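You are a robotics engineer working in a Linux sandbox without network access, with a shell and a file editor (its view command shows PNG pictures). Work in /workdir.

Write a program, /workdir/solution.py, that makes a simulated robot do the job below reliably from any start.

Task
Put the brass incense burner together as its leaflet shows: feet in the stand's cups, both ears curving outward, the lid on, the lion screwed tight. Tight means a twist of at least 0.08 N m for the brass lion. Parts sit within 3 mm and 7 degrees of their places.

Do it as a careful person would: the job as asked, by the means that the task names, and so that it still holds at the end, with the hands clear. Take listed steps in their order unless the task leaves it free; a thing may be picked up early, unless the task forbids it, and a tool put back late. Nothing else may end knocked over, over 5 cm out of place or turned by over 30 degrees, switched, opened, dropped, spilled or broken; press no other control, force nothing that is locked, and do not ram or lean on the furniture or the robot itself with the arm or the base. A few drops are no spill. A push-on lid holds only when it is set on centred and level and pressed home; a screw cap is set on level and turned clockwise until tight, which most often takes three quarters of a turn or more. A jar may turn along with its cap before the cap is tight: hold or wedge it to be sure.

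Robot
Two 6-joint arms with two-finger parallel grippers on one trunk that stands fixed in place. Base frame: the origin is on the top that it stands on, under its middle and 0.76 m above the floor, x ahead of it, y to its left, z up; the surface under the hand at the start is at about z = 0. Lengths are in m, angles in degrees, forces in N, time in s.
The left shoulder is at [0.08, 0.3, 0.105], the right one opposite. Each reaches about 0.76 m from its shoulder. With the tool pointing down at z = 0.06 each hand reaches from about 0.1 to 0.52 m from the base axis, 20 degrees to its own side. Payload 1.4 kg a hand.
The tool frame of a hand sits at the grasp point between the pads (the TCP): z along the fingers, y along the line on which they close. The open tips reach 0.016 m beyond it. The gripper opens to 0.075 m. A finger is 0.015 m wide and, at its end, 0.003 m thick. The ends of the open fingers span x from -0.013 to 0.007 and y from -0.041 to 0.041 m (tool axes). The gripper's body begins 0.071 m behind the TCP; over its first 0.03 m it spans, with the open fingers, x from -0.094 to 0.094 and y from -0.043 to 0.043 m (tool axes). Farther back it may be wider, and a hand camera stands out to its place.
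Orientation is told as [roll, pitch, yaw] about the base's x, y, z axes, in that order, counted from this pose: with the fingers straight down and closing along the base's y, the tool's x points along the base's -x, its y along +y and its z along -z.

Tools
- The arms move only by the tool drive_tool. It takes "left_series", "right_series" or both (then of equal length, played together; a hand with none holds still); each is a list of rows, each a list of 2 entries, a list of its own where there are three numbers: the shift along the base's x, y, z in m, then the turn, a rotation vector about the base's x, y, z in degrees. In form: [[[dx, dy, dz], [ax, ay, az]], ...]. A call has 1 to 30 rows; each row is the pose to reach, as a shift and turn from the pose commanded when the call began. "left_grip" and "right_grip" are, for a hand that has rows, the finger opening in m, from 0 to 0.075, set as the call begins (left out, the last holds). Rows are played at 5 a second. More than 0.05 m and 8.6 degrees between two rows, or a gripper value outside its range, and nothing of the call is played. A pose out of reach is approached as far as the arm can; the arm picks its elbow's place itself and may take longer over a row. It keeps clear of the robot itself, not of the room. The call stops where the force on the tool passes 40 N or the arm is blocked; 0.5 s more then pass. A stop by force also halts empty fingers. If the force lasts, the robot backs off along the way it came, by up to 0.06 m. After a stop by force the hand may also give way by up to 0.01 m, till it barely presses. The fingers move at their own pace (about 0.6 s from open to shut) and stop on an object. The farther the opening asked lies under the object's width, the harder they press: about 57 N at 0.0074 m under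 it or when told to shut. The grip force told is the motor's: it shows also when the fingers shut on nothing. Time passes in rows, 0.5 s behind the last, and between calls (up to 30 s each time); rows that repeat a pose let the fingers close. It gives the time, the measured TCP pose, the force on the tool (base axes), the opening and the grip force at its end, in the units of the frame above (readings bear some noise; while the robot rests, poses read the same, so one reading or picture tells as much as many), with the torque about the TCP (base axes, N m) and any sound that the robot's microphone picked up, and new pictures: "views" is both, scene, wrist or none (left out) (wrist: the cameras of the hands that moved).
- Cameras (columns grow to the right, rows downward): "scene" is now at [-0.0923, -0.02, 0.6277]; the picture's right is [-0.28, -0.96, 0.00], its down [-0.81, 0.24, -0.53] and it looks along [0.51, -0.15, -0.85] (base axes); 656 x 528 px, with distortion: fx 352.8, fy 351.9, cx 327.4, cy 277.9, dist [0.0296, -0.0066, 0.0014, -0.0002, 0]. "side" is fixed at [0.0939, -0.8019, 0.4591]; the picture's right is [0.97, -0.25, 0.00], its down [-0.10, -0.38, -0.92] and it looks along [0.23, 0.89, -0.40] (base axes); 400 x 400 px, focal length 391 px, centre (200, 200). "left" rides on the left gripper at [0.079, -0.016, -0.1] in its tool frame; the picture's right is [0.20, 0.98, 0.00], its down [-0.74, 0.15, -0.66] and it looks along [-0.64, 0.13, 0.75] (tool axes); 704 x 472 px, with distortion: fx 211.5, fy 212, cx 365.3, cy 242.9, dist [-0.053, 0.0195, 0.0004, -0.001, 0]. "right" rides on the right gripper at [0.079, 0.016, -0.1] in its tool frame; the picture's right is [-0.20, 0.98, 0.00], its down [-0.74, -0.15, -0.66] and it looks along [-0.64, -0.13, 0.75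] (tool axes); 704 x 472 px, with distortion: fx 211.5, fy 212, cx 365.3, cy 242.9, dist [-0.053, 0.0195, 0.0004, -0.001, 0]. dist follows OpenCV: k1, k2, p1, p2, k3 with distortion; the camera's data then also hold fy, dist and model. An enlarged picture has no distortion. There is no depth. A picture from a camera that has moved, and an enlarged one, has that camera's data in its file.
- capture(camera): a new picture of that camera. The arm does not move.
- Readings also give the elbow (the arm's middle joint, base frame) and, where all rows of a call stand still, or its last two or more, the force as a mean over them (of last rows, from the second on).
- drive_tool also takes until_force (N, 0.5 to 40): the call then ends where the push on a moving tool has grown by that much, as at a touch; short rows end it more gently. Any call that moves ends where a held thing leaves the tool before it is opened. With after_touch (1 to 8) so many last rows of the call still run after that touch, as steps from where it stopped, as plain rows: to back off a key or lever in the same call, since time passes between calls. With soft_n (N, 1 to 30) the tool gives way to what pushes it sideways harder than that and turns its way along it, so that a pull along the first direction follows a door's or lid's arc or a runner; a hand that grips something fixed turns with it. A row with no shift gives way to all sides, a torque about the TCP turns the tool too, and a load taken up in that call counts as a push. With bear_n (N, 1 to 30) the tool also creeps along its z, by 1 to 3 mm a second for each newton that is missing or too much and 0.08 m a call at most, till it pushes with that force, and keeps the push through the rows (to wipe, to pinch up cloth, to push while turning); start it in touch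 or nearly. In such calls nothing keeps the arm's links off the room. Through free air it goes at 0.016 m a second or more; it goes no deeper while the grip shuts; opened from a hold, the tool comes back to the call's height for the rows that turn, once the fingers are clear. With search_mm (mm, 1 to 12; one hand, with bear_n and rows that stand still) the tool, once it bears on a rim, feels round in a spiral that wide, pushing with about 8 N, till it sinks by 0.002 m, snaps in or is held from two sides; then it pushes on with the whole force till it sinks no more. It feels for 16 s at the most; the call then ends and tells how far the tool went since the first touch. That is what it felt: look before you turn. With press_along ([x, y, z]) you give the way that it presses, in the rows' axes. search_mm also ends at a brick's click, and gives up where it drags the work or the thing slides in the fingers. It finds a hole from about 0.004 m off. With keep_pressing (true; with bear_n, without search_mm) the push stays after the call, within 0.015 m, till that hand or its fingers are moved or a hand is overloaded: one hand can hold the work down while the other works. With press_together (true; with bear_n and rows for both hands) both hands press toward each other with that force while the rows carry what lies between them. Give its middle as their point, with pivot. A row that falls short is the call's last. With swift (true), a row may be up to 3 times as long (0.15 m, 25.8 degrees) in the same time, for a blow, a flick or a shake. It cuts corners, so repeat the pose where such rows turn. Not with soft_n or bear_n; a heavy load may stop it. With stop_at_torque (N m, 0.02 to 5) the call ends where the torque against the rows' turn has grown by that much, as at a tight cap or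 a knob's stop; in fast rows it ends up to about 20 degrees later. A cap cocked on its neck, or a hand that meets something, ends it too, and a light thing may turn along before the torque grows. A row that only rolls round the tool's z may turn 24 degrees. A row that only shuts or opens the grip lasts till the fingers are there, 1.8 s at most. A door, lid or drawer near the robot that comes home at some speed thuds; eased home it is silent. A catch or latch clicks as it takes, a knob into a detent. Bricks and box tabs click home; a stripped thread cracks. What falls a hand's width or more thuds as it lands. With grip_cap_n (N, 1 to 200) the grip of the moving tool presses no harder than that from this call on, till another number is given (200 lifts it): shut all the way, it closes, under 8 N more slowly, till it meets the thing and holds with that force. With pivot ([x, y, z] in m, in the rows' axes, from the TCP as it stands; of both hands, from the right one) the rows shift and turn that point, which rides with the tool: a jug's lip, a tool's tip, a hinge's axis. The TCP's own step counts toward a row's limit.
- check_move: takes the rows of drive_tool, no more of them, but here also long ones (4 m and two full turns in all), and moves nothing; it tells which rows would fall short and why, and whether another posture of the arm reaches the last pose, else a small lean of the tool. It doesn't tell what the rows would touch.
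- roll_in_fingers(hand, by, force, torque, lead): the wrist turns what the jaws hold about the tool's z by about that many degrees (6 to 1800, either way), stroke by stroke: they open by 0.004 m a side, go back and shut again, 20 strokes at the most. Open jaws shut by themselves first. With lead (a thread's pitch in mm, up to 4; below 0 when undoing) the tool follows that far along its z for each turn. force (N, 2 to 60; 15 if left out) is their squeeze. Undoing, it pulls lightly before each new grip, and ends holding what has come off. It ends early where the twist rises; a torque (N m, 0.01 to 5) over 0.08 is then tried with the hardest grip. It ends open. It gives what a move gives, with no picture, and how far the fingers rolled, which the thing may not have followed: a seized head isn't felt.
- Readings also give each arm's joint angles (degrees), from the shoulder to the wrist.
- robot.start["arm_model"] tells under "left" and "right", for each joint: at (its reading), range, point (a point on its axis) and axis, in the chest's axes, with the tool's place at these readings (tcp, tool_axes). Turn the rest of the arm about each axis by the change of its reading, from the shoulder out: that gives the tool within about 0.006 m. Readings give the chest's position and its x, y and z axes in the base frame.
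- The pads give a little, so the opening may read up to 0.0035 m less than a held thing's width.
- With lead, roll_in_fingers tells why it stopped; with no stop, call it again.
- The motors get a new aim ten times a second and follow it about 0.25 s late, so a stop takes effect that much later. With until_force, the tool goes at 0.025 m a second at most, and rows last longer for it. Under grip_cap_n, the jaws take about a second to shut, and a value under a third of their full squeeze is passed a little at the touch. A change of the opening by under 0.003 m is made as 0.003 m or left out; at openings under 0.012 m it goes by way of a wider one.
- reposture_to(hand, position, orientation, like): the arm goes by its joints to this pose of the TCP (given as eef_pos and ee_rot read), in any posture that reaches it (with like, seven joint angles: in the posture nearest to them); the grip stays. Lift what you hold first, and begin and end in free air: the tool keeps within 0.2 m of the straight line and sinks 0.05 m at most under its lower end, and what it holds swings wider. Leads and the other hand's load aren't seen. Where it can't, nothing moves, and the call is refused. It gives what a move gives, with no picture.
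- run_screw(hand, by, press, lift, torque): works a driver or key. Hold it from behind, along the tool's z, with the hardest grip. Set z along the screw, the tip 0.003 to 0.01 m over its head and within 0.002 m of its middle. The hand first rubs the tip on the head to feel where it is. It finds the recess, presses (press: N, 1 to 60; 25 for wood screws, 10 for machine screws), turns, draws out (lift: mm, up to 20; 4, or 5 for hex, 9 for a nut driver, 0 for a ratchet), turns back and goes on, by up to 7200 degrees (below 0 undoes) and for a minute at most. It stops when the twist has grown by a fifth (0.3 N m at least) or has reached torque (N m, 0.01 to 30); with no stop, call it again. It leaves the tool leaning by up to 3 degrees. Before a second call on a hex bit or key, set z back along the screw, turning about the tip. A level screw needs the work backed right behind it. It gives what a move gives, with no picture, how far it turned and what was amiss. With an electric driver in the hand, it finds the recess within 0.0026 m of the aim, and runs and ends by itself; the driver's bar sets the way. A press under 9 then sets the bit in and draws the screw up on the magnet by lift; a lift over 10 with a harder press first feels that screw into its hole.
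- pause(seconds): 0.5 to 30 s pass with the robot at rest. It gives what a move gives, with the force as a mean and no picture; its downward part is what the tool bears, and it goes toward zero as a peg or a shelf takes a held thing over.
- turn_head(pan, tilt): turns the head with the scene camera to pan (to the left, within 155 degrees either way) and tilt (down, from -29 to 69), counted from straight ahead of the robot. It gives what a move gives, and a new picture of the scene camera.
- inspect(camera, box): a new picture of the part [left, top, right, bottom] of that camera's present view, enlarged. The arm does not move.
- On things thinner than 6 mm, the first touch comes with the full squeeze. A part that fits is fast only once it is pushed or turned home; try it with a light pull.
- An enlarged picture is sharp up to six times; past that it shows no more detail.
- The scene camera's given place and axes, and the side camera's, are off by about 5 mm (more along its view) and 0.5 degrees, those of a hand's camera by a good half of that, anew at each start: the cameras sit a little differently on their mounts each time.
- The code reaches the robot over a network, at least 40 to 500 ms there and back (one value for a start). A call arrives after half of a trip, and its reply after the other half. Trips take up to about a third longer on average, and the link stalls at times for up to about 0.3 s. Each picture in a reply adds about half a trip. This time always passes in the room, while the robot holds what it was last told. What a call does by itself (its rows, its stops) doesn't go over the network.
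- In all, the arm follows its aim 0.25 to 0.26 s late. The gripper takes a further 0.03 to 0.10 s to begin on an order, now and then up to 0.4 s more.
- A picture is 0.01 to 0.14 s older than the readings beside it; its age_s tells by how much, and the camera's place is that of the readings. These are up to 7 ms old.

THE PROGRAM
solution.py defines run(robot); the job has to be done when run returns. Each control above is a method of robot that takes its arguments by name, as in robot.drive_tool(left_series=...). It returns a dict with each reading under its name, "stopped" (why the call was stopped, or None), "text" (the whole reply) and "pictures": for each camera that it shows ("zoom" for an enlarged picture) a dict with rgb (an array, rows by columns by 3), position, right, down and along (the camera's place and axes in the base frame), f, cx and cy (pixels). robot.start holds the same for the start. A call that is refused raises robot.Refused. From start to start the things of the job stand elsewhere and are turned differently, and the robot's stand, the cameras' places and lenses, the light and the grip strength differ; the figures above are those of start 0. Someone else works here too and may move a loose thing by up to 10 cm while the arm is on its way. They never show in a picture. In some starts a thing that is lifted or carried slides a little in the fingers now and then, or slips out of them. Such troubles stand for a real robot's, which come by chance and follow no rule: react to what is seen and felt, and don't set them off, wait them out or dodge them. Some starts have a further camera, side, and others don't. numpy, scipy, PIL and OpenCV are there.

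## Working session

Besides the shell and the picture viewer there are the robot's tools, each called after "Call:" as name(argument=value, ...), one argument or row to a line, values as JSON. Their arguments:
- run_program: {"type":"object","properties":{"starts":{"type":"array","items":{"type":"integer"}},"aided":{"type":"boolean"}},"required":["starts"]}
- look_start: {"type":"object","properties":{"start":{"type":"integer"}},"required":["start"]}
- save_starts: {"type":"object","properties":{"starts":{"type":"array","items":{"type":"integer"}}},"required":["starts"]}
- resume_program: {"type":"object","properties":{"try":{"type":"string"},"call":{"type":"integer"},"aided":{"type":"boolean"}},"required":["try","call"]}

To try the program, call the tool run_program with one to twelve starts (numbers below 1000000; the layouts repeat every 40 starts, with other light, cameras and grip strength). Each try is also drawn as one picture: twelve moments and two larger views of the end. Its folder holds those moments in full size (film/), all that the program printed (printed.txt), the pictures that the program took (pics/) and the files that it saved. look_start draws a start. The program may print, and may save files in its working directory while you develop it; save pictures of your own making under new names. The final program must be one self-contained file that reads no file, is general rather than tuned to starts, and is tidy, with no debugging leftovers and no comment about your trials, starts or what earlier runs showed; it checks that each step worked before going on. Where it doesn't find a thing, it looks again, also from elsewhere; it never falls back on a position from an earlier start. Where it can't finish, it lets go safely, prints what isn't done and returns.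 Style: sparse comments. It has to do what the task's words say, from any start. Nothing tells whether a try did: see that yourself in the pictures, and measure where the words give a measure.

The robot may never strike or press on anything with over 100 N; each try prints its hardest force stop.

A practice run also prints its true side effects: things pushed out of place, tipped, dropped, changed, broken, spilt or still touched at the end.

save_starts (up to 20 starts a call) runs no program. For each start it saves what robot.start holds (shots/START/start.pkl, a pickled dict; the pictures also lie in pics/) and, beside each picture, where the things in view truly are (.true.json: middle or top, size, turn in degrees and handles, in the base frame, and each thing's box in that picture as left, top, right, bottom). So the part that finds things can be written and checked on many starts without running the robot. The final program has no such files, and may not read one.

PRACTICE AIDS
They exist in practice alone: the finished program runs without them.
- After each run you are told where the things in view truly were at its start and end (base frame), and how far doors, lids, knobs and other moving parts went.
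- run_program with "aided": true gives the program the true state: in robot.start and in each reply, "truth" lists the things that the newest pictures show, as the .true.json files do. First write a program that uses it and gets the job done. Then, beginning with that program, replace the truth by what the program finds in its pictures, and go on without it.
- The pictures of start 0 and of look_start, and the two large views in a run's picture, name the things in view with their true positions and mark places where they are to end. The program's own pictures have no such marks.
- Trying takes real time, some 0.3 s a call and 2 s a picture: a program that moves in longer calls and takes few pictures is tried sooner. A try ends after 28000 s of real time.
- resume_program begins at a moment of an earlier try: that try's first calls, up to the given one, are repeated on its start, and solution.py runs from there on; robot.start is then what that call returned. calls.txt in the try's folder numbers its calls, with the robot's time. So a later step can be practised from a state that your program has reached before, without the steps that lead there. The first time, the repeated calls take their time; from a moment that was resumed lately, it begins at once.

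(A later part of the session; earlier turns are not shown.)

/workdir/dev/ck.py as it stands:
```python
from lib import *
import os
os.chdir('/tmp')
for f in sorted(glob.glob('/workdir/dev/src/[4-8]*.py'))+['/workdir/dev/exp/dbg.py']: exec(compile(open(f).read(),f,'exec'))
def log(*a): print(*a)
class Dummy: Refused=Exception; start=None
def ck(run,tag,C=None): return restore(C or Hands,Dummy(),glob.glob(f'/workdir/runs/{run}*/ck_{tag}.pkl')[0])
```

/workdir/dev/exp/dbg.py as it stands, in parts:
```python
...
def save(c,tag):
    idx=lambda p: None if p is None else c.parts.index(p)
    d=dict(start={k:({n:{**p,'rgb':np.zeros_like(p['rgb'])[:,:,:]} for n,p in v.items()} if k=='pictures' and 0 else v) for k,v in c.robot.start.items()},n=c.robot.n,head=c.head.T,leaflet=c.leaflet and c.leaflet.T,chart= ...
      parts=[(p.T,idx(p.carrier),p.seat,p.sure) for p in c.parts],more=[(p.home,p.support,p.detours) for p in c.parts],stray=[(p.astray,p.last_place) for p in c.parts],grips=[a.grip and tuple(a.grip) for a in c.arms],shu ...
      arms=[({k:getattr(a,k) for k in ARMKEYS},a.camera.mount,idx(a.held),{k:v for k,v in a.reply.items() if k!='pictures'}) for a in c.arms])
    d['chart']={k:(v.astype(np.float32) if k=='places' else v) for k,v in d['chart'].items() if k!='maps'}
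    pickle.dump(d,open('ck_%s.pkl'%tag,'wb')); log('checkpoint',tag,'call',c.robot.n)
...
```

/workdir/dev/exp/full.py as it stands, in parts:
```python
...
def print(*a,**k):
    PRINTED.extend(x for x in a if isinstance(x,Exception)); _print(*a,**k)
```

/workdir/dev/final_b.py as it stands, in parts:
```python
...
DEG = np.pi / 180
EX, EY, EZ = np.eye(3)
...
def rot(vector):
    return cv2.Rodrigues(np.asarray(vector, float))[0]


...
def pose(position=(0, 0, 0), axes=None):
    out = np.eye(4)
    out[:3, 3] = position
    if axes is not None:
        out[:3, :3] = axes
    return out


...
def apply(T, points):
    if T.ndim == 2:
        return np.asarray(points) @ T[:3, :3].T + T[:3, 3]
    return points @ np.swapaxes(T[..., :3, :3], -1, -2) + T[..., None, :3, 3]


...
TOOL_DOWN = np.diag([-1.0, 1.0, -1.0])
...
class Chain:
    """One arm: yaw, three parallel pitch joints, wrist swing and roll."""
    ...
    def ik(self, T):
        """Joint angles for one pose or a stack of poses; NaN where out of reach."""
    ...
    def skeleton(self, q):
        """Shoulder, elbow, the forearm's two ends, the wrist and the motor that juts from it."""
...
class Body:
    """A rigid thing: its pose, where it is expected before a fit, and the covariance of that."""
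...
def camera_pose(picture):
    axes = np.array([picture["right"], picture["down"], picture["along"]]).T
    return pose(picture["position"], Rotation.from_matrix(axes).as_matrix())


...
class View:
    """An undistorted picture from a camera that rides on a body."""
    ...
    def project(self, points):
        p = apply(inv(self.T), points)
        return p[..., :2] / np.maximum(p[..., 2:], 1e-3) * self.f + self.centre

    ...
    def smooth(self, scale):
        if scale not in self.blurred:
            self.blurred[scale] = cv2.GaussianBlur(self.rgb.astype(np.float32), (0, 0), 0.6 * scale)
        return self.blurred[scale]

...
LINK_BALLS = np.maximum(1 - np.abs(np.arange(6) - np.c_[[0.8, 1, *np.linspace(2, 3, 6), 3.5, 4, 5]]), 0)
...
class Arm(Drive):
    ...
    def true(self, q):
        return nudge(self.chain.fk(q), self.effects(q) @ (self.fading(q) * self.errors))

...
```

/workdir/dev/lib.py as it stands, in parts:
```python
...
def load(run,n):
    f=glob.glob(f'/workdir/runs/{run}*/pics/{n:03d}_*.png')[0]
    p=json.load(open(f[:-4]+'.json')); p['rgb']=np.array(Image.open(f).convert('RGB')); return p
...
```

View /tmp/b354.png

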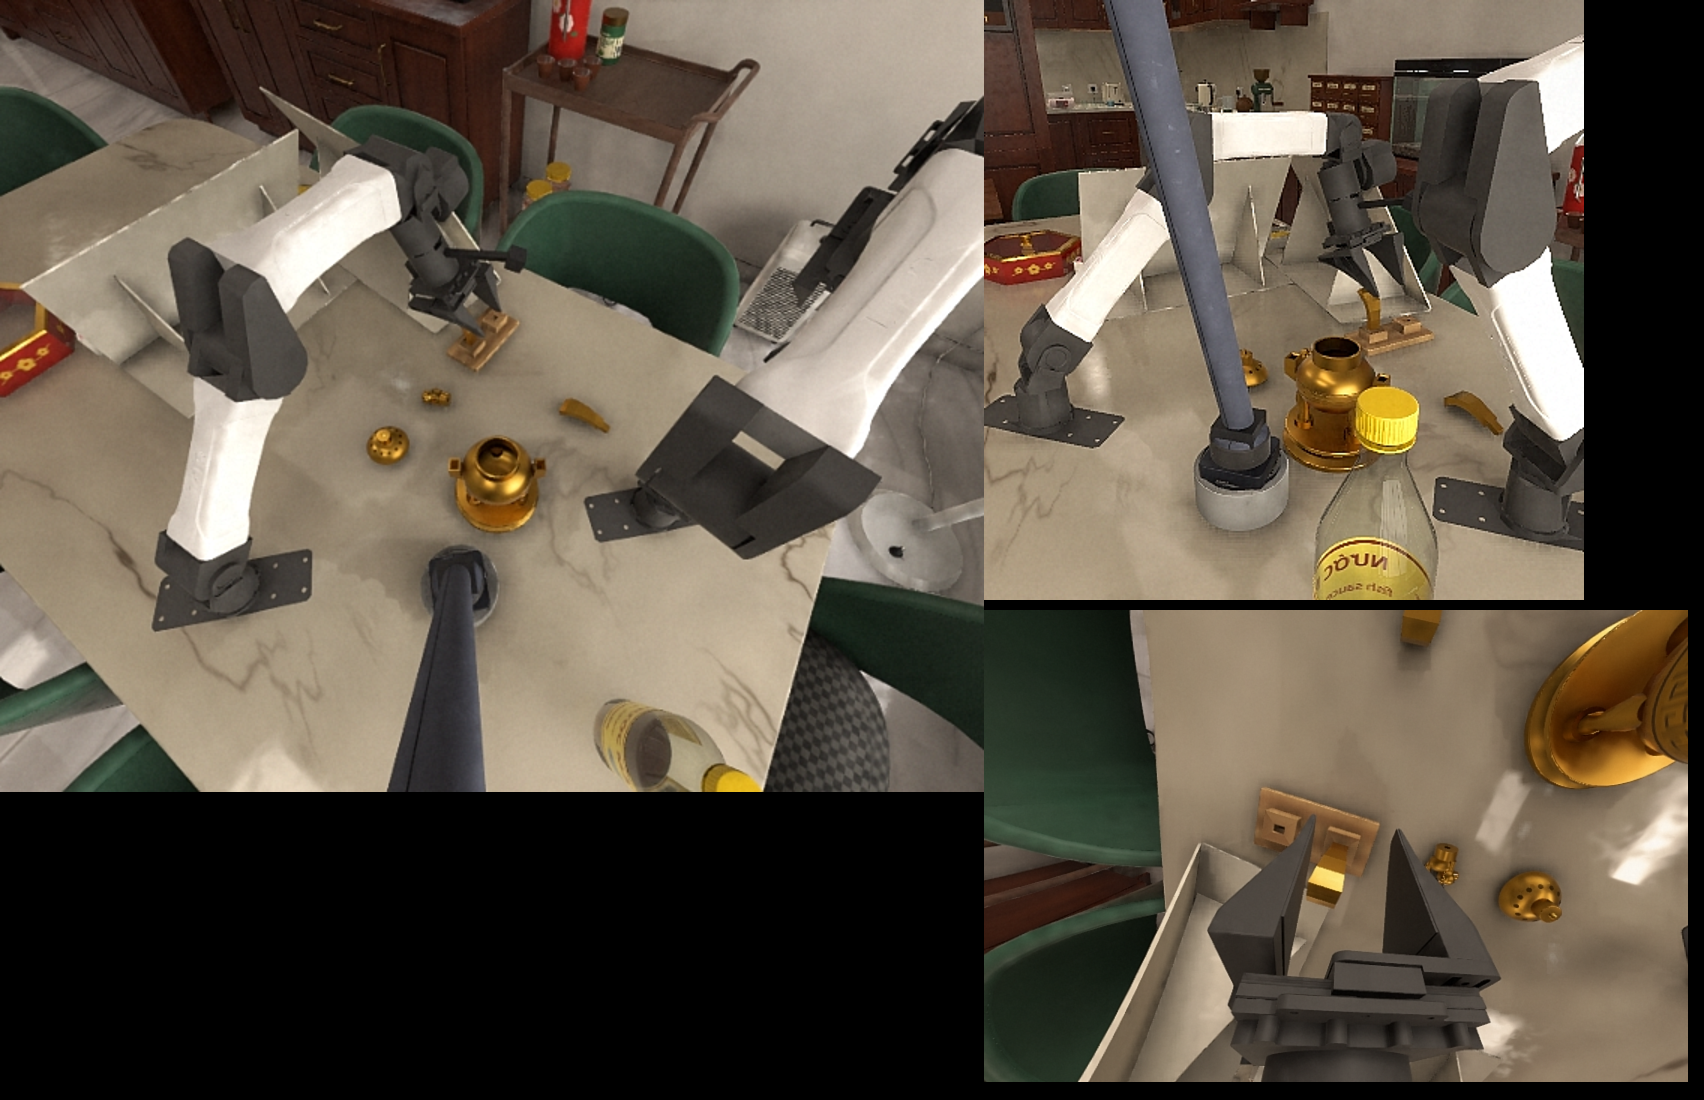

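```bash
cd /workdir/dev; grep -n -i "leaflet" src/*.py; sed -n 1,108p src/20_mesh.py; grep -n -i -B2 -A8 "def leaflet" src/25_parts.py
```

```text
src/25_parts.py:60:def leaflet_shape():
src/25_parts.py:66:          "lion": lion_shape(), "block": block_shape(), "leaflet": leaflet_shape()}
src/37_search.py:5:def leaflet_in(view):
src/37_search.py:6:    """The leaflet, where a band inside its border is brightest against a band outside; None if it is not seen."""
src/37_search.py:27:        return Body(pose([*best[:2], 0], rot(EZ * best[2])), SHAPES["leaflet"])
src/37_search.py:72:    def cover_leaflet(self, leaflet):
src/37_search.py:73:        corners = apply(leaflet.T, [[-0.21, 0, 0], [0.21, 0, 0], [0.21, 0.136, 0.265], [-0.21, 0.136, 0.265]])
src/50_table.py:84:        self.leaflet, self.chart = None, None
src/50_table.py:184:        if self.leaflet:
src/50_table.py:185:            chart.cover_leaflet(self.leaflet)
src/50_table.py:235:    def find_leaflet(self, view):
src/50_table.py:236:        """Finds the large parts, corrects the scene camera's pose by them, and finds the leaflet."""
src/50_table.py:238:        self.leaflet = leaflet_in(whole)
src/50_table.py:244:        self.leaflet = leaflet_in(whole)
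src/50_table.py:252:            self.find_leaflet(view)
src/55_paths.py:48:        things = filter(None, [*self.placed(), self.leaflet])
src/65_steps.py:21:        things = [apply(body.T, body.shape.hull) for body in self.obstacles(self.leaflet)]
src/65_steps.py:22:        if self.leaflet:
src/65_steps.py:23:            things.append(apply(self.leaflet.T, [0.21 * EX, -0.21 * EX]))


# ---------------------------------------------------------------- meshes (millimetres in, metres out)

def lathe(profile, at=(0, 0, 0), axis=EZ, sides=48):
    """Rings of a turned body, from (radius, height) pairs that run counter-clockwise round its section."""
    axis = unit(axis)
    u = unit(np.cross(EY if abs(axis[1]) < 0.9 else EZ, axis))
    turn = np.arange(sides)[:, None] * 2 * np.pi / sides
    circle = np.cos(turn) * u + np.sin(turn) * np.cross(axis, u)
    return np.array([at + max(r, 1e-3) * circle + h * axis for r, h in profile])


def rod(start, end, r0, r1=None, sides=12):
    axis = np.subtract(end, start)
    length = np.linalg.norm(axis)
    return lathe([(0, 0), (r0, 0), (r1 or r0, length), (0, length)], start, axis, sides)


def egg(centre, radii, lean=0, sides=20):
    arc = np.linspace(0, np.pi, sides // 2 + 1)
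    ball = lathe(zip(np.sin(arc), -np.cos(arc)), sides=sides)
    return (ball * radii) @ rot(EX * lean * DEG).T + centre


def oblong(x, y, z, half_x, half_y, lean=0):
    corners = np.array([[1, -1, 0], [1, 1, 0], [-1, 1, 0], [-1, -1, 0]]) * [half_x, half_y, 0]
    return corners @ rot(EY * lean * DEG).T + [x, y, z]


def capped(rings):
    rings = np.array(rings, float)
    ends = [r.mean(0) + (r - r.mean(0)) * 1e-4 for r in (rings[0], rings[-1])]
    return np.array([ends[0], *rings, ends[1]])


def box(x, y, z0, z1, half_x, half_y):
    return capped([oblong(x, y, z, half_x, half_y) for z in (z0, z1)])


def thinned(points, spacing):
    return points[np.unique(np.round(points[:, :3] / spacing), axis=0, return_index=True)[1]]


def directions(count):
    """Unit vectors spread evenly over the sphere."""
    z, turn = (2 * np.arange(count) + 1) / count - 1, np.arange(count) * np.pi * (3 - 5 ** 0.5)
    return np.c_[np.sqrt(1 - z * z) * np.cos(turn), np.sqrt(1 - z * z) * np.sin(turn), z]


class Shape:
    """Quads and edges of a body that is made of several stacks of rings."""

    def __init__(self, stacks, crease=32, tone="brass", spacing=2):
        self.tone, self.spacing = tone, spacing * MM
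        quads, normals, edges, sides = [], [], [], []
        for rings in stacks:
            rings = rings * MM
            ahead = np.roll(rings, -1, 1)
            q = np.stack([rings[:-1], ahead[:-1], ahead[1:], rings[1:]], 2)
            n = unit(np.cross(q[:, :, 2] - q[:, :, 0], q[:, :, 3] - q[:, :, 1]))
            quads.append(q.reshape(-1, 4, 3))
            normals.append(n.reshape(-1, 3))
            edges += [np.stack([rings[1:-1], ahead[1:-1]], 2), np.stack([rings[:-1], rings[1:]], 2)]
            sides += [np.stack([n[:-1], n[1:]], 2), np.stack([n, np.roll(n, 1, 1)], 2)]
        self.quads, self.normals = np.concatenate(quads), np.concatenate(normals)
        self.edges = np.concatenate([e.reshape(-1, 2, 3) for e in edges])
        self.sides = np.concatenate([s.reshape(-1, 2, 3) for s in sides])
        self.sharp = (self.sides[:, 0] * self.sides[:, 1]).sum(1) < np.cos(crease * DEG)
        corners = self.quads.reshape(-1, 3)
        self.middle = (corners.min(0) + corners.max(0)) / 2
        self.half = corners.max(0) - self.middle
        self.radius = np.linalg.norm(corners - self.middle, axis=1).max()

    def surface(self):
        """Points all over the surface, each with its normal."""
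        points = []
        for q, normal in zip(self.quads, self.normals):
            lengths = np.linalg.norm(q - np.roll(q, -1, 0), axis=1) / self.spacing * 1.5
            s = np.linspace(0, 1, int(lengths[::2].max()) + 2)[:, None, None]
            t = np.linspace(0, 1, int(lengths[1::2].max()) + 2)[:, None]
            grid = ((q[0] + s * (q[1] - q[0])) * (1 - t) + (q[3] + s * (q[2] - q[3])) * t).reshape(-1, 3)
            points.append(np.c_[grid, np.broadcast_to(normal, grid.shape)])
        return thinned(np.concatenate(points), self.spacing)

    def cloud(self):
        return self.surface[:, :3].copy()

    def sparse(self):
        return thinned(self.cloud, self.radius / 10)

    def trees(self):
        return cKDTree(self.cloud), cKDTree(thinned(self.cloud, 0.006))

    def hull(self):
        return self.cloud[ConvexHull(self.cloud).vertices]

    def depth(self, points):
        """How deep the deepest of these points lies inside."""
        points = points[(np.abs(points - self.middle) < self.half).all(1)]
        distances, index = self.trees[0].query(points)
        depths = ((self.cloud[index] - points) * self.surface[index, 3:]).sum(1)
        return depths[depths > 0.8 * distances].max(initial=0)
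58-
59-
60:def leaflet_shape():
61-    """Origin in the middle of its front edge. The room behind it counts as part of it."""
62-    return Shape([capped([oblong(0, 225, 0, 210, 225), oblong(0, 293, 265, 210, 157)])], spacing=8)
63-
64-
65-SHAPES = {"stand": stand_shape(), "bowl": bowl_shape(), "lid": lid_shape(), "ear": ear_shape(),
66-          "lion": lion_shape(), "block": block_shape(), "leaflet": leaflet_shape()}
67-
68-# Which of its own directions points down when a part rests on the table, the usual ways first.
```

```bash
cd /workdir/dev; cat src/30_vision.py src/35_pictures.py; grep -n "leaflet" -B12 -A10 src/50_table.py | sed -n 1,110p
```

```text
# ---------------------------------------------------------------- fitting meshes to pictures

class Body:
    """A rigid thing: its pose, where it is expected before a fit, and the covariance of that."""

    def __init__(self, T, shape=None, spread=None):
        self.shape = shape
        self.expect(T, spread)

    def expect(self, T, spread):
        self.T, self.expected, self.doubt = T, T, spread


class Rider:
    """A shape that goes wherever a body goes."""

    def __init__(self, body, shape):
        self.body, self.shape = body, shape

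    @property
    def T(self):
        return self.body.T


def doubt(xy, z, tilt, yaw):
    return np.diag([xy * MM, xy * MM, z * MM, tilt * DEG, tilt * DEG, yaw * DEG]) ** 2


def camera_pose(picture):
    axes = np.array([picture["right"], picture["down"], picture["along"]]).T
    return pose(picture["position"], Rotation.from_matrix(axes).as_matrix())


def brassiness(rgb):
    red, green, blue = np.moveaxis(rgb, -1, 0)
    return (np.minimum(red, 1.5 * green) - blue) / (red + blue + 12)


def likeness(rgb, tone):
    """How well colours suit a material, from 0 to 1."""
    warmth = brassiness(rgb)
    if tone == "dark":
        return np.clip((190 - rgb.max(-1)) / 90, 0, 1) * np.clip((0.3 - warmth) / 0.15, 0, 1)
    return np.clip((warmth - 0.2) / (0.3 if tone == "brass" else 0.1), 0, 1)


class View:
    """An undistorted picture from a camera that rides on a body."""

    def __init__(self, picture, body, mount=None):
        self.body, self.mount = body, np.eye(4) if mount is None else mount
        self.f = np.array([picture["f"], picture.get("fy", picture["f"])])
        self.centre = np.array([picture["cx"], picture["cy"]]) - 0.5
        self.lens = picture.get("dist")
        self.matrix = np.array([[self.f[0], 0, self.centre[0]], [0, self.f[1], self.centre[1]], [0, 0, 1]])
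        self.rgb = np.asarray(picture["rgb"])
        if self.lens is not None:
            self.rgb = cv2.undistort(self.rgb, self.matrix, np.array(self.lens, float))
        self.size = np.array(self.rgb.shape[1::-1])
        self.blurred = {}

    @property
    def T(self):
        return self.body.T @ self.mount

    def project(self, points):
        p = apply(inv(self.T), points)
        return p[..., :2] / np.maximum(p[..., 2:], 1e-3) * self.f + self.centre

    def inside(self, pixels, margin=0):
        return ((pixels > margin) & (pixels < self.size - 1 - margin)).all(-1)

    def smooth(self, scale):
        if scale not in self.blurred:
            self.blurred[scale] = cv2.GaussianBlur(self.rgb.astype(np.float32), (0, 0), 0.6 * scale)
        return self.blurred[scale]

    def hidden(self, points, bodies):
        """Which of these points lie behind one of the bodies."""
        eye = self.T[:3, 3]
        covered = np.zeros(len(points), bool)
        for body in bodies:
            back, shape = inv(body.T), body.shape
            local_eye = apply(back, eye)
            rays = apply(back, points) - local_eye
            near = np.flatnonzero(~covered & (np.linalg.norm(
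                np.cross(unit(rays), shape.middle - local_eye), axis=1) < shape.radius))
            if not len(near):
                continue
            reach = ((shape.quads[:, 0] - local_eye) * shape.normals).sum(1)
            front = reach < 0
            quads, rays = shape.quads[front] - local_eye, rays[near]
            walls = unit(np.cross(quads, np.roll(quads, -1, 1)) * 1e6).astype(np.float32)
            probe = rays.astype(np.float32)
            i, j = np.nonzero((probe @ walls[:, 0].T <= 0) & (probe @ walls[:, 2].T <= 0))
            hit = ((probe[i] * walls[j, 1]).sum(1) <= 0) & ((probe[i] * walls[j, 3]).sum(1) <= 0)
            i, j = i[hit], j[hit]
            share = reach[front][j] / np.minimum((rays[i] * shape.normals[front][j]).sum(1), -1e-12)
            covered[near[i[(1 - share) * np.linalg.norm(rays[i], axis=1) > 0.5 * MM]]] = True
        return covered

    def contour(self, body, blockers, count=260):
        """Visible outline and crease points of a body: places, picture normals and outline flags."""
        shape, eye = body.shape, apply(inv(body.T), self.T[:3, 3])
        ray = unit(shape.edges.mean(1) - eye)
        facing = (shape.sides * ray[:, None]).sum(2) < 0
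        outline = facing[:, 0] != facing[:, 1]
        index = np.flatnonzero(outline | (shape.sharp & facing[:, 0]))
        normal = np.cross(shape.edges[index, 1] - shape.edges[index, 0], ray[index])
        length = np.cumsum(np.linalg.norm(normal, axis=1))
        step = np.interp((np.arange(2 * count) + 0.5) * length[-1] / (2 * count),
                         np.r_[0, length], np.arange(len(index) + 1))
        index, normal, share = index[step.astype(int)], unit(normal[step.astype(int)]), step[:, None] % 1
        outward = unit(shape.sides[index].sum(1))
        normal *= np.where((normal * outward).sum(1) < 0, -1, 1)[:, None]
        local = shape.edges[index, 0] * (1 - share) + shape.edges[index, 1] * share
        points = apply(body.T, local)
        keep = np.flatnonzero(self.inside(self.project(points), 4))
        lifted = local + 0.15 * MM * np.where(outline[index, None], normal, outward)
        keep = keep[~self.hidden(apply(body.T, lifted[keep]), blockers)]
        across = unit((normal[keep] @ body.T[:3, :3].T @ self.T[:3, :3])[:, :2])
        return points[keep], across, outline[index[keep]]

    def edges_near(self, pixels, across, outline, span, tone):
        """The four likeliest edges on each point's normal: offsets in pixels and strengths."""
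        scale = max(1, int(round(span / 9)))
        reach = int(np.ceil(span / scale)) + 4
        steps = np.arange(-reach, reach + 1) * scale
        line = pixels[:, None] + steps[:, None] * across[:, None]
        along = across[:, None, ::-1] * [1, -1] * 1.5 * scale
        colour = sum(cv2.remap(self.smooth(scale), (line + k * along).astype(np.float32), None,
                               cv2.INTER_LINEAR, borderMode=cv2.BORDER_REPLICATE) for k in (-1, 0, 1)) / 3
        slope = np.linalg.norm(np.gradient(colour, axis=1), axis=2)
        suits = likeness(colour, tone)

        def at(values, k):
            return values[:, 3 + k:values.shape[1] - 3 + k]

        before, here, after = at(slope, -1), at(slope, 0), at(slope, 1)
        ridge = np.maximum(here - np.minimum(at(slope, -3), at(slope, 3)) - 0.7, 0)
        strength = ridge / (ridge + 0.04 * (at(colour.max(2), 0) + 40))
        inner, outer = at(suits, -2), at(suits, 2)
        strength *= np.where(outline[:, None], 0.45 * inner + 0.55 * np.maximum(inner - outer, 0),
                             0.45 * np.minimum(inner, outer))
        strength *= (here > before) & (here >= after)
        place = steps[3:-3] + scale * np.clip(
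            0.5 * (after - before) / np.maximum(2 * here - before - after, 1e-6), -0.5, 0.5)
        best = np.argsort(-strength, 1)[:, :4]
        return np.take_along_axis(place, best, 1), np.take_along_axis(strength, best, 1)


class Match:
    """The edges found near one body's contour in one view."""

    def __init__(self, view, body, blockers, span):
        self.view, self.body = view, body
        self.points, across, outline = view.contour(body, blockers)
        self.valid = len(self.points) >= 12
        if not self.valid:
            return
        T = view.T
        p = apply(inv(T), self.points)
        self.pull = (np.c_[across, -(across * p[:, :2] / p[:, 2:]).sum(1)] * view.f[0] / p[:, 2:]) @ T[:3, :3].T
        per_mm, pixels = np.median(view.f[0] / p[:, 2]) * MM, view.project(self.points)
        self.span, self.grain = max(span * per_mm, 2.5), max(0.7, 0.2 * per_mm)
        self.places, self.strengths = view.edges_near(pixels, across, outline, self.span, body.shape.tone)

    def jacobian(self, free):
        J = np.zeros((len(self.points), 6 * len(free)))
        for body, sign in ((self.body, 1), (self.view.body, -1)):
            if body in free:
                k = 6 * free.index(body)
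                J[:, k:k + 6] += sign * np.c_[self.pull, np.cross(self.points - body.T[:3, 3], self.pull)]
        return J

    def targets(self, moved, width):
        """Where each point is drawn to and how firmly."""
        width = max(width * self.span, self.grain)
        like = self.strengths * np.exp(-0.5 * ((self.places - moved[:, None]) / width) ** 2)
        total = like.sum(1) + 1e-9
        return (like * self.places).sum(1) / total, total / (total + 0.25) * 0.25 / width ** 2

    def support(self):
        """How much of the contour lies on an edge, from 0 to 1."""
        near = np.exp(-0.5 * (self.places / (1.5 * self.grain)) ** 2)
        return (np.minimum(self.strengths / 0.2, 1) * near).max(1).sum() / (len(near) + 8)


def fit(views, bodies, free, blockers=(), spans=(5, 2.5, 1.2, 1.2), links=()):
    """Moves the free bodies till the meshes lie on the pictures' edges. Returns each body's support per view.

    A link (body, carrier, relative pose, doubt) keeps a body near its place on another."""
    blockers = [*bodies, *(b for b in blockers if b not in bodies)]
    for span in spans:
        matches = [m for m in (Match(v, b, blockers, span) for v in views for b in bodies) if m.valid]
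        jacobians = [m.jacobian(free) for m in matches]
        firm = block_diag(*(np.linalg.inv(body.doubt) for body in free))
        wanted = firm @ np.concatenate([offset(body.expected, body.T) for body in free])
        for body, carrier, relative, slack in links:
            rows = np.zeros((6, 6 * len(free)))
            i, j = 6 * free.index(body), 6 * free.index(carrier)
            rows[:, i:i + 6], rows[:, j:j + 6] = np.eye(6), -lever(body.T[:3, 3] - carrier.T[:3, 3])
            weighted = rows.T @ np.linalg.inv(slack)
            firm, wanted = firm + weighted @ rows, wanted + weighted @ offset(carrier.T @ relative, body.T)
        step = np.zeros(6 * len(free))
        for width in np.geomspace(0.6, 0.15, 14):
            A, b = firm.copy(), wanted.copy()
            for match, J in zip(matches, jacobians):
                goal, weight = match.targets(J @ step, width)
                A += (J.T * weight) @ J
                b += J.T @ (weight * goal)
            step = np.linalg.solve(A, b)
        for k, body in enumerate(free):
            body.T = nudge(body.T, step[6 * k:6 * k + 6])
    left = np.linalg.inv(firm + 0.3 * (A - firm))
    for k, body in enumerate(free):
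        body.doubt_left = left[6 * k:6 * k + 6, 6 * k:6 * k + 6]
    return {(v, b): m.support() for v in views for b in bodies for m in [Match(v, b, blockers, 1)] if m.valid}


def aim(view, bodies, blockers, degrees):
    """Swings a camera so that the bodies' outlines fall on the edges of the brass in its picture."""
    found = [view.contour(body, [*bodies, *blockers], 100) for body in bodies]
    points, across, outline = map(np.concatenate, zip(*found))
    if outline.sum() < 20:
        return
    T, across = view.T, across[outline]
    local = apply(inv(T), points[outline])
    gap = max(2, int(view.f[0] * 0.5 * DEG))
    brass = likeness(view.smooth(gap), "brass")
    grid = np.arange(-degrees, degrees + 0.1, 0.5) * DEG
    swings = np.array(list(itertools.product(grid, grid, grid[::4])))
    p = local @ Rotation.from_rotvec(swings).as_matrix()
    pixels = p[..., :2] / p[..., 2:] * view.f + view.centre
    inner, outer = (cv2.remap(brass, (pixels + k * gap * across).astype(np.float32), None, cv2.INTER_LINEAR,
                              borderMode=cv2.BORDER_REPLICATE) for k in (-1, 1))
    best = swings[np.argmax((inner - 0.8 * outer).mean(1) - 0.05 * (swings ** 2).sum(1) / grid[0] ** 2)]
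    view.body.T = T @ pose(axes=rot(best)) @ inv(view.mount)


def box_round(view, points, least=0):
    """The part of a camera's own picture that shows these points, or None."""
    local = apply(inv(view.T), points)
    local = local[(local[:, 2] > 0.01) & (np.linalg.norm(local[:, :2], axis=1) < 2.2 * local[:, 2])]
    if not len(local):
        return None
    lens = np.zeros(5) if view.lens is None else np.array(view.lens, float)
    pixels = cv2.projectPoints(local, np.zeros(3), np.zeros(3), view.matrix, lens)[0][:, 0]
    middle, half = (pixels.max(0) + pixels.min(0)) / 2, np.maximum(np.ptp(pixels, axis=0), least) / 2
    low, high = np.maximum(middle - half, 0).astype(int), np.minimum(middle + half, view.size).astype(int)
    return [*low.tolist(), *high.tolist()] if (high - low).min() > 20 else None


def mosaic(robot, camera, box, size):
    """One sharp picture of a large part of a camera's view, pieced together from enlargements."""
    low, high = np.array(box[:2]), np.array(box[2:])
    counts = np.ceil((high - low) / (size / 2.6)).astype(int)
    tiles = []
    for index in itertools.product(*map(range, counts)):
        corners = low + (high - low) * (np.array([index, index]) + [[0], [1]]) / counts + [[-6], [6]]
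        part = np.clip(corners, 0, size).astype(int).ravel().tolist()
        tiles.append(robot.inspect(camera=camera, box=part)["pictures"]["zoom"])
    f = np.mean([tile["f"] for tile in tiles])
    starts = np.array([[-tile["cx"], -tile["cy"]] for tile in tiles]) * [[f / tile["f"]] for tile in tiles]
    ends = starts + [np.array(tile["rgb"].shape[1::-1]) * f / tile["f"] for tile in tiles]
    centre = -starts.min(0)
    canvas = np.zeros((*(ends.max(0) + centre).astype(int)[::-1], 3), np.uint8)
    for tile, start in zip(tiles, starts + centre):
        scale = f / tile["f"]
        warp = np.c_[np.eye(2) * scale, start + 4.5 * scale - 0.5]
        cv2.warpAffine(np.asarray(tile["rgb"])[4:-4, 4:-4], warp, canvas.shape[1::-1], canvas, cv2.INTER_LINEAR,
                       cv2.BORDER_TRANSPARENT)
    return {**tiles[0], "rgb": canvas, "f": f, "fy": f, "cx": centre[0], "cy": centre[1]}
72-class Table:
73-    """The parts, as the cameras find them."""
74-
75-    def __init__(self, robot):
76-        self.robot = robot
77-        self.arms = [Arm(robot, side) for side in ("left", "right")]
78-        picture = robot.start["pictures"]["scene"]
79-        self.head = Body(camera_pose(picture), None, doubt(0.1, 8, 0.6, 0.01))
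80-        self.camera = View(picture, self.head)
81-        self.parts = [Part(kind) for kind in ("stand", "bowl", "lid", "block", "ear", "ear", "lion")]
82-        self.stand, self.bowl, self.lid, self.block, *self.ears, self.lion = self.parts
83-        self.pieces = [self.bowl, *self.ears, self.lid, self.lion]
84:        self.leaflet, self.chart = None, None
85-
86-    def carrier_of(self, part):
87-        return {"bowl": self.stand, "lion": self.lid}.get(part.kind, self.bowl)
88-
89-    def open_seats(self, part):
90-        """The seats that a part can be in as things stand."""
91-        carrier = self.carrier_of(part)
92-        taken = [other.seat for other in self.pieces if other is not part and other.home]
93-        ready = part in self.pieces and (carrier.sure if carrier is self.stand else carrier.home)
94-        return [seat for seat in SEATS[part.kind] if not any(seat is other for other in taken)] if ready else []
--
172-    def judge(self, view, chart, part, T, blockers):
173-        """Fits a part from this pose on. Returns how well edges and colours bear it out."""
174-        if part is self.stand:
175-            support = self.fit_burner(view, T, blockers)
176-            return support, 1 if self.bowl.carrier else chart.match(part.shape, part.T, 0)[0]
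177-        part.suppose(T, 5, 8)
178-        support = fit([view], [part], [part], blockers, (5, 2.5, 1.2)).get((view, part), 0)
179-        return support, chart.match(part.shape, part.T, 0)[0]
180-
181-    def find(self, view, wanted):
182-        """Confirms or searches the wanted parts in one view. Those that it finds become sure."""
183-        chart, screens = Chart(view), self.screens()
184:        if self.leaflet:
185:            chart.cover_leaflet(self.leaflet)
186-
187-        def blockers():
188-            return screens + [p for p in self.placed() if p.sure]
189-
190-        def accept(part):
191-            for member in self.burner() if part is self.stand else [part]:
192-                member.sure = True
193-                if member is not self.block:
194-                    chart.cover(member)
195-
--
223-                self.judge(view, chart, part, best[1], blockers())
224-                accept(part)
225-            else:
226-                for p, T in before:
227-                    p.T = T
228-        return chart
229-
230-    def wide_view(self, name, camera):
231-        strays = [part.last_place * [1, 1, 0] + AROUND * [0.25, 0.25, 0] for part in self.parts if part.astray]
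232-        box = box_round(camera, np.vstack([WORK_AREA, *strays]))
233-        return box and View(mosaic(self.robot, name, box, camera.size), camera.body, camera.mount)
234-
235:    def find_leaflet(self, view):
236:        """Finds the large parts, corrects the scene camera's pose by them, and finds the leaflet."""
237-        whole = View(self.robot.capture(camera="scene")["pictures"]["scene"], self.head)
238:        self.leaflet = leaflet_in(whole)
239-        self.find(view, self.parts[:3])
240-        upright = [part for part in self.parts[:3] if part.sure]
241-        for part in upright:
242-            part.suppose(part.T, 10, 3)
243-        fit([view], upright, [*upright, self.head], spans=(3, 1.5, 1.2))
244:        self.leaflet = leaflet_in(whole)
245-
246-    def overview(self):
247-        """Goes over the whole table with the scene camera. What is hidden from it keeps its place."""
248-        for arm in self.arms:
249-            arm.expect()
250-        view = self.wide_view("scene", self.camera)
251-        if self.chart is None:
252:            self.find_leaflet(view)
253-        wanted = [part for part in self.parts if self.loose(part) and (not part.sure or self.in_sight(view, part))]
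254-        for part in wanted:
255-            part.sure = False
256-        self.chart = self.find(view, wanted)
257-        if self.stand in wanted and self.stand.sure:
258-            gone = [part for part in self.burner()[1:] if part.support < 0.25 and self.in_sight(view, part)]
259-            gone += [part for part in self.burner()[1:] if part.carrier in gone and part not in gone]
260-            for part in gone:
261-                part.unseat()
262-                part.T, part.sure, part.astray = None, False, True
```

```bash
cd /workdir; ls shots | tr '\n' ' '; python3 - <<'E'
import json,glob
for s in ('234','274','19','0'):
    for f in glob.glob(f'shots/{s}/**/*scene.true.json',recursive=True):
        T=json.load(open(f)); T=T['things'] if isinstance(T,dict) else T
        for t in T:
            if 'leaflet' in t['name']: print(s,t)
E
for r in runs/*_start{34,74,114,154,194,354}; do echo $r $(ls $r/pics | grep -c scene.png) $(ls $r/pics | grep scene.png | head -3); done; cat dev/t88.py | head -40
```

```text
0 1 10 11 114 12 13 14 15 154 16 17 18 19 194 2 20 21 22 23 234 24 25 26 27 274 28 29 3 30 31 314 32 33 34 35 36 37 38 39 4 5 6 7 74 8 9 234 {'name': 'sweets box leaflet', 'centre': [0.567, 0.326, 0.133], 'size': [0.42, 0.193, 0.265], 'yaw': 135.0, 'tilt': 0, 'foot_top_z': [0.0, 0.265], 'box': [-24, 69, 172, 298]}
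234 {'name': 'burner leaflet', 'centre': [0.682, 0.034, 0.134], 'size': [0.42, 0.193, 0.265], 'yaw': 38.0, 'tilt': 1, 'foot_top_z': [0.0, 0.269], 'box': [50, 41, 271, 204]}
274 {'name': 'sweets box leaflet', 'centre': [0.567, 0.326, 0.133], 'size': [0.42, 0.193, 0.265], 'yaw': 135.0, 'tilt': 0, 'foot_top_z': [0.0, 0.265], 'box': [90, 55, 254, 265]}
274 {'name': 'burner leaflet', 'centre': [0.682, 0.034, 0.134], 'size': [0.42, 0.193, 0.265], 'yaw': 38.0, 'tilt': 1, 'foot_top_z': [0.0, 0.269], 'box': [192, 25, 360, 212]}
19 {'name': 'burner leaflet', 'centre': [0.522, 0.183, 0.133], 'size': [0.42, 0.193, 0.265], 'yaw': -45.0, 'tilt': 0, 'foot_top_z': [0.0, 0.265], 'box': [127, 69, 344, 287]}
19 {'name': 'sweets box leaflet', 'centre': [0.637, 0.397, 0.133], 'size': [0.42, 0.193, 0.265], 'yaw': 135.0, 'tilt': 0, 'foot_top_z': [0.0, 0.265], 'box': [86, 59, 243, 245]}
0 {'name': 'burner leaflet', 'centre': [0.599, -0.14, 0.133], 'size': [0.42, 0.193, 0.265], 'yaw': -90.0, 'tilt': 0, 'foot_top_z': [0.0, 0.265], 'box': [166, 39, 385, 221]}
runs/046_start34 2 000_scene.png 010_scene.png
runs/050_start74 2 000_scene.png 011_scene.png
runs/050_start114 2 000_scene.png 011_scene.png
runs/051_start154 2 000_scene.png 011_scene.png
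runs/051_start194 2 000_scene.png 011_scene.png
runs/054_start354 2 000_scene.png 011_scene.png
runs/055_start354 1 150_scene.png
from ck import *
c=ck('051_start194','04',Job); p,m=c.choose(c.schedule()); a=m.arm
print('nominal vs measured',offset(m.grip.hand,inv(a.hold))/U)
for nm,H in (('nominal',m.target@m.grip.hand),('measured',m.target@inv(a.hold))):
    q=a.joints_for(H); print(nm,q/DEG,[(getattr(b,'kind','-'),round(c.clearance(a,[q],a.gap,[b])[0]/MM)) for b in (c.bowl,c.stand,c.lid)])
c=ck('051_start148','10',Job); e=[e for e in c.ears if not e.home][0]
im=np.full((800,800,3),255,np.uint8); o=c.stand.T[:2,3]
for b in sorted([c.stand,c.bowl,*c.ears,c.lid,c.lion],key=lambda b:b is e):
    for P in apply(b.T,b.shape.cloud):
        u=(400-(P[1]-o[1])*3200,330-(P[0]-o[0])*3200); z=int(min(P[2]/0.17,1)*255)
        cv2.circle(im,(int(u[0]),int(u[1])),1,(255,0,0) if b is e else (z,160,255-z),-1)
for a in c.arms: print(a.side,a.chain.base,a.bearing(e.middle)/DEG)
Image.fromarray(im).save('/tmp/m.png'); print(e.T, distance([c.stand],apply(e.T,e.shape.cloud)[None],0,0.06))
```

```bash
cd /workdir/dev; cat ck.py | head -30; cat > t91.py <<'E'
import json,sys,time
exec(open('final_b.py').read())
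from PIL import Image
def load(f):
    j=json.load(open(f[:-3]+'json')); j['rgb']=np.array(Image.open(f).convert('RGB')); return View(j,Body(camera_pose(j)))
def truth(cx,cy,yaw): return pose([cx,cy,0],rot(EZ*yaw*DEG))@pose(-0.0965*EY)
TR=[truth(0.682,0.034,38),truth(0.567,0.326,135)]
FS=['../runs/%s/pics/%s_scene.png'%x for x in (('046_start34','010'),('050_start74','011'),('050_start114','011'),('051_start154','011'),('051_start194','011'),('054_start354','011'))]
def draw(im,v,T,col):
    for P in ([[-.21,0,0],[.21,0,0],[.21,.136,.265],[-.21,.136,.265]],[[-.21,0,0],[.21,0,0],[.21,.193,0],[-.21,.193,0]]):
        cv2.polylines(im,[(v.project(apply(T,np.array(P)))*2+.5).astype(np.int32)],True,col,1)
if __name__=='__main__':
    ims=[]
    for f in FS:
        v=load(f); im=cv2.resize(v.rgb,None,fx=2,fy=2,interpolation=cv2.INTER_CUBIC)
        if f in FS[::3]:
            for T in TR: draw(im,v,T,(255,0,0))
        c=v.project(np.array([0.58,0.15,0.13]))*2; x=int(np.clip(c[0]-300,0,im.shape[1]-600)); ims.append(im[:560,x:x+600])
    Image.fromarray(np.vstack([np.hstack(ims[:3]),np.hstack(ims[3:])])).save('/tmp/m.png')
    import pickle
    st=pickle.load(open('../shots/234/start.pkl','rb'))
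    ch=Chain(st['arm_model']['left'],np.array(st['chest position']))
    q=np.radians([42.3,43.2,49.3,75,70.4,93]); H=pose([0.3622,-0.1062,0.1364],Rotation.from_euler('xyz',[-12.2,19.8,46.4],degrees=True).as_matrix()@TOOL_DOWN)
    q=ch.ik(H); print(q/DEG); sk=ch.skeleton(q); print(sk.round(3))
    u,w=np.meshgrid(np.linspace(-.21,.21,100),np.linspace(0,1,80)); board=apply(TR[0],np.c_[u.ravel(),.136*w.ravel(),.265*w.ravel()])
    print((cdist(LINK_BALLS@sk,board).min(1)-0.046).round(3))
E
OMP_NUM_THREADS=1 python3 t91.py
```

```text
from lib import *
import os
os.chdir('/tmp')
for f in sorted(glob.glob('/workdir/dev/src/[4-8]*.py'))+['/workdir/dev/exp/dbg.py']: exec(compile(open(f).read(),f,'exec'))
def log(*a): print(*a)
class Dummy: Refused=Exception; start=None
def ck(run,tag,C=None): return restore(C or Hands,Dummy(),glob.glob(f'/workdir/runs/{run}*/ck_{tag}.pkl')[0])
[42.27778828 43.1578203  49.37265618 74.98429651 70.37418598 92.98265973]
[[ 0.075  0.287  0.105]
 [ 0.208  0.165  0.298]
 [ 0.21   0.163  0.358]
 [ 0.391 -0.001  0.347]
 [ 0.403 -0.012  0.274]
 [ 0.454 -0.058  0.29 ]]
[ 0.355  0.32   0.328  0.28   0.233  0.186  0.141  0.098  0.074  0.057
 -0.   ]
```

View /tmp/m.png

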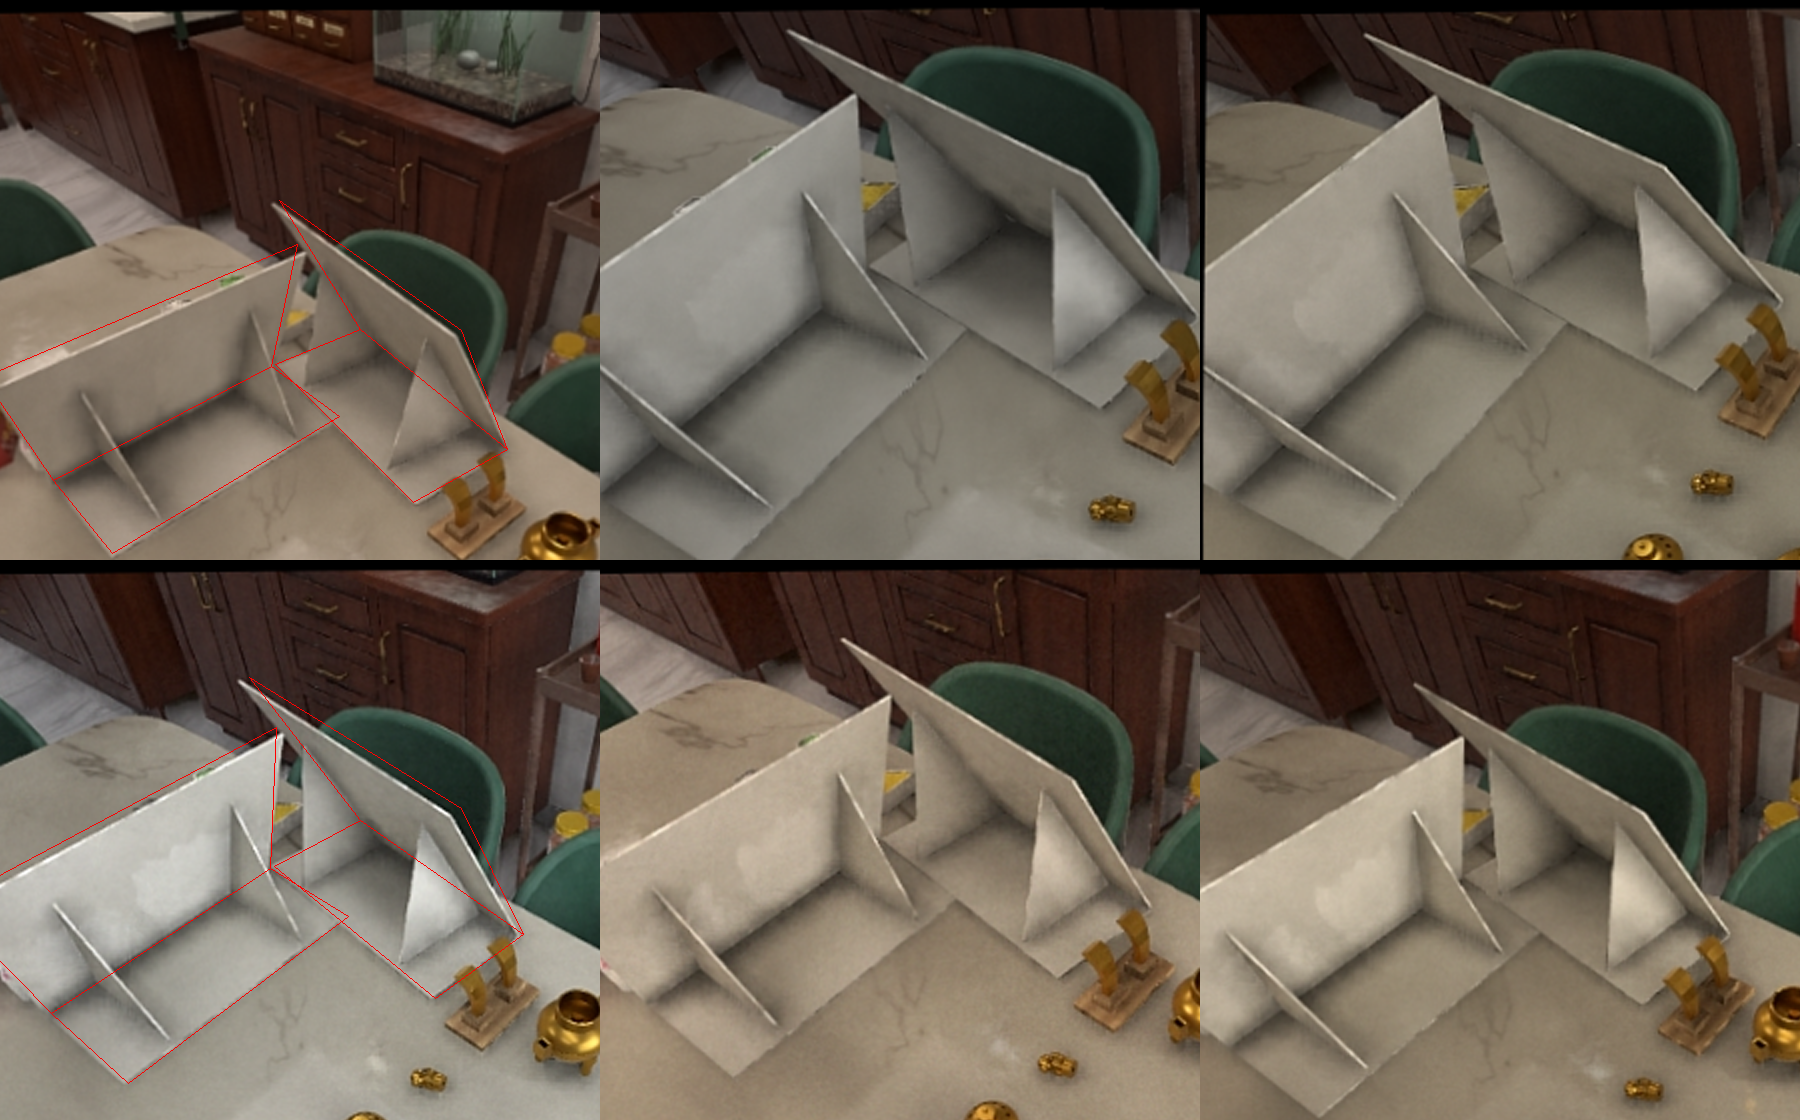

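```bash
cd /workdir/dev; cat > t92.py <<'E'
from t91 import *
from scipy.optimize import minimize
def field(view,sigma):
    grey=np.log(view.smooth(1).mean(2)+10)
    g=cv2.Sobel(grey,-1,1,0)+1j*cv2.Sobel(grey,-1,0,1)
    f=g*g/(np.abs(g)**2+K**2)
    return cv2.GaussianBlur(np.dstack([f.real,f.imag]).astype(np.float32),(0,0),sigma)
K=0.15
def lines(p):
    ty,tz,by,sx,s0,s1,w=p
    L=[[(-w,ty,tz),(w,ty,tz)],[(-w,by,0),(w,by,0)]]
    for s in (-1,1): L+=[[(s*w,0,0),(s*w,ty,tz)],[(s*sx,ty*s0,tz*s0),(s*sx,s1,0)],[(s*w,0,0),(s*w,by,0)]]
    return np.array(L)
def sc(v,F,L,T,each=False):
    e=v.project(apply(T,L)); a=np.linspace(.05,.95,20)[:,None]; px=e[:,:1]+a*(e[:,1:]-e[:,:1]); d=(e[:,1]-e[:,0])@[1,1j]; d=-(d/np.abs(d))**2
    from scipy.ndimage import map_coordinates
    f=[map_coordinates(F[...,k],[px[...,1],px[...,0]],order=1) for k in (0,1)]
    s=(f[0]*d.real[:,None]+f[1]*d.imag[:,None]).mean(1)
    return s if each else s.mean()
if __name__=='__main__':
    V=[load(f) for f in FS]; x=np.r_[.136,.265,.193,.126,.7,.18,.21,np.zeros(6*len(V))]
    def Ts(x,i): return [T@pose([*x[7+6*i+3*k:9+6*i+3*k],0],rot(EZ*x[9+6*i+3*k]*4)) for k,T in enumerate(TR)]
    for sg in (4,2,1):
        F=[field(v,sg) for v in V]
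        r=minimize(lambda x:-sum(sc(v,f,lines(x[:7]/100),T) for i,(v,f) in enumerate(zip(V,F)) for T in Ts(x/100,i))+0.3*(x[6]-21)**2,x*100,method='BFGS',options=dict(eps=1e-2,maxiter=40)); x=r.x/100; print(sg,r.fun,x[:7].round(3))
    for i,(v,f) in enumerate(zip(V,F)):
        print((x[7+6*i:13+6*i]*1000).round(),[sc(v,f,lines(x[:7]),T,True).round(2) for T in Ts(x,i)])
E
time OMP_NUM_THREADS=1 python3 t92.py
```

```text
4 -3.6211804054988797 [0.143 0.262 0.189 0.127 0.744 0.166 0.21 ]
2 -5.466444886280138 [0.146 0.262 0.191 0.126 0.783 0.179 0.21 ]
1 -7.01738931892815 [0.148 0.263 0.19  0.126 0.784 0.18  0.21 ]
[-1.  2.  1.  4.  8.  0.] [array([0.84, 0.7 , 0.76, 0.63, 0.33, 0.64, 0.46, 0.14]), array([0.76, 0.65, 0.43, 0.65, 0.4 , 0.47, 0.71, 0.63])]
[-5.  7. -0.  4. 15.  3.] [array([ 0.84,  0.73,  0.85,  0.78,  0.34,  0.68,  0.49, -0.03]), array([0.41, 0.69, 0.68, 0.74, 0.4 , 0.04, 0.83, 0.73])]
[ 6. -4. -2. -3.  1. -4.] [array([0.82, 0.66, 0.84, 0.71, 0.13, 0.64, 0.52, 0.09]), array([0.34, 0.71, 0.73, 0.76, 0.31, 0.  , 0.78, 0.72])]
[ 7.  6. -0.  3. -2. -3.] [array([0.83, 0.61, 0.77, 0.75, 0.41, 0.61, 0.65, 0.06]), array([0.8 , 0.65, 0.75, 0.65, 0.29, 0.58, 0.84, 0.65])]
[-8. -4. -2. -9. 17.  1.] [array([0.89, 0.68, 0.84, 0.67, 0.35, 0.67, 0.44, 0.02]), array([0.52, 0.66, 0.72, 0.61, 0.29, 0.5 , 0.7 , 0.62])]
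[ 5. 18.  0. 15. -1. -3.] [array([0.68, 0.68, 0.85, 0.82, 0.37, 0.68, 0.6 , 0.06]), array([0.66, 0.61, 0.82, 0.7 , 0.29, 0.65, 0.82, 0.67])]
real	0m22.979s
user	0m22.643s
sys	0m0.161s
```

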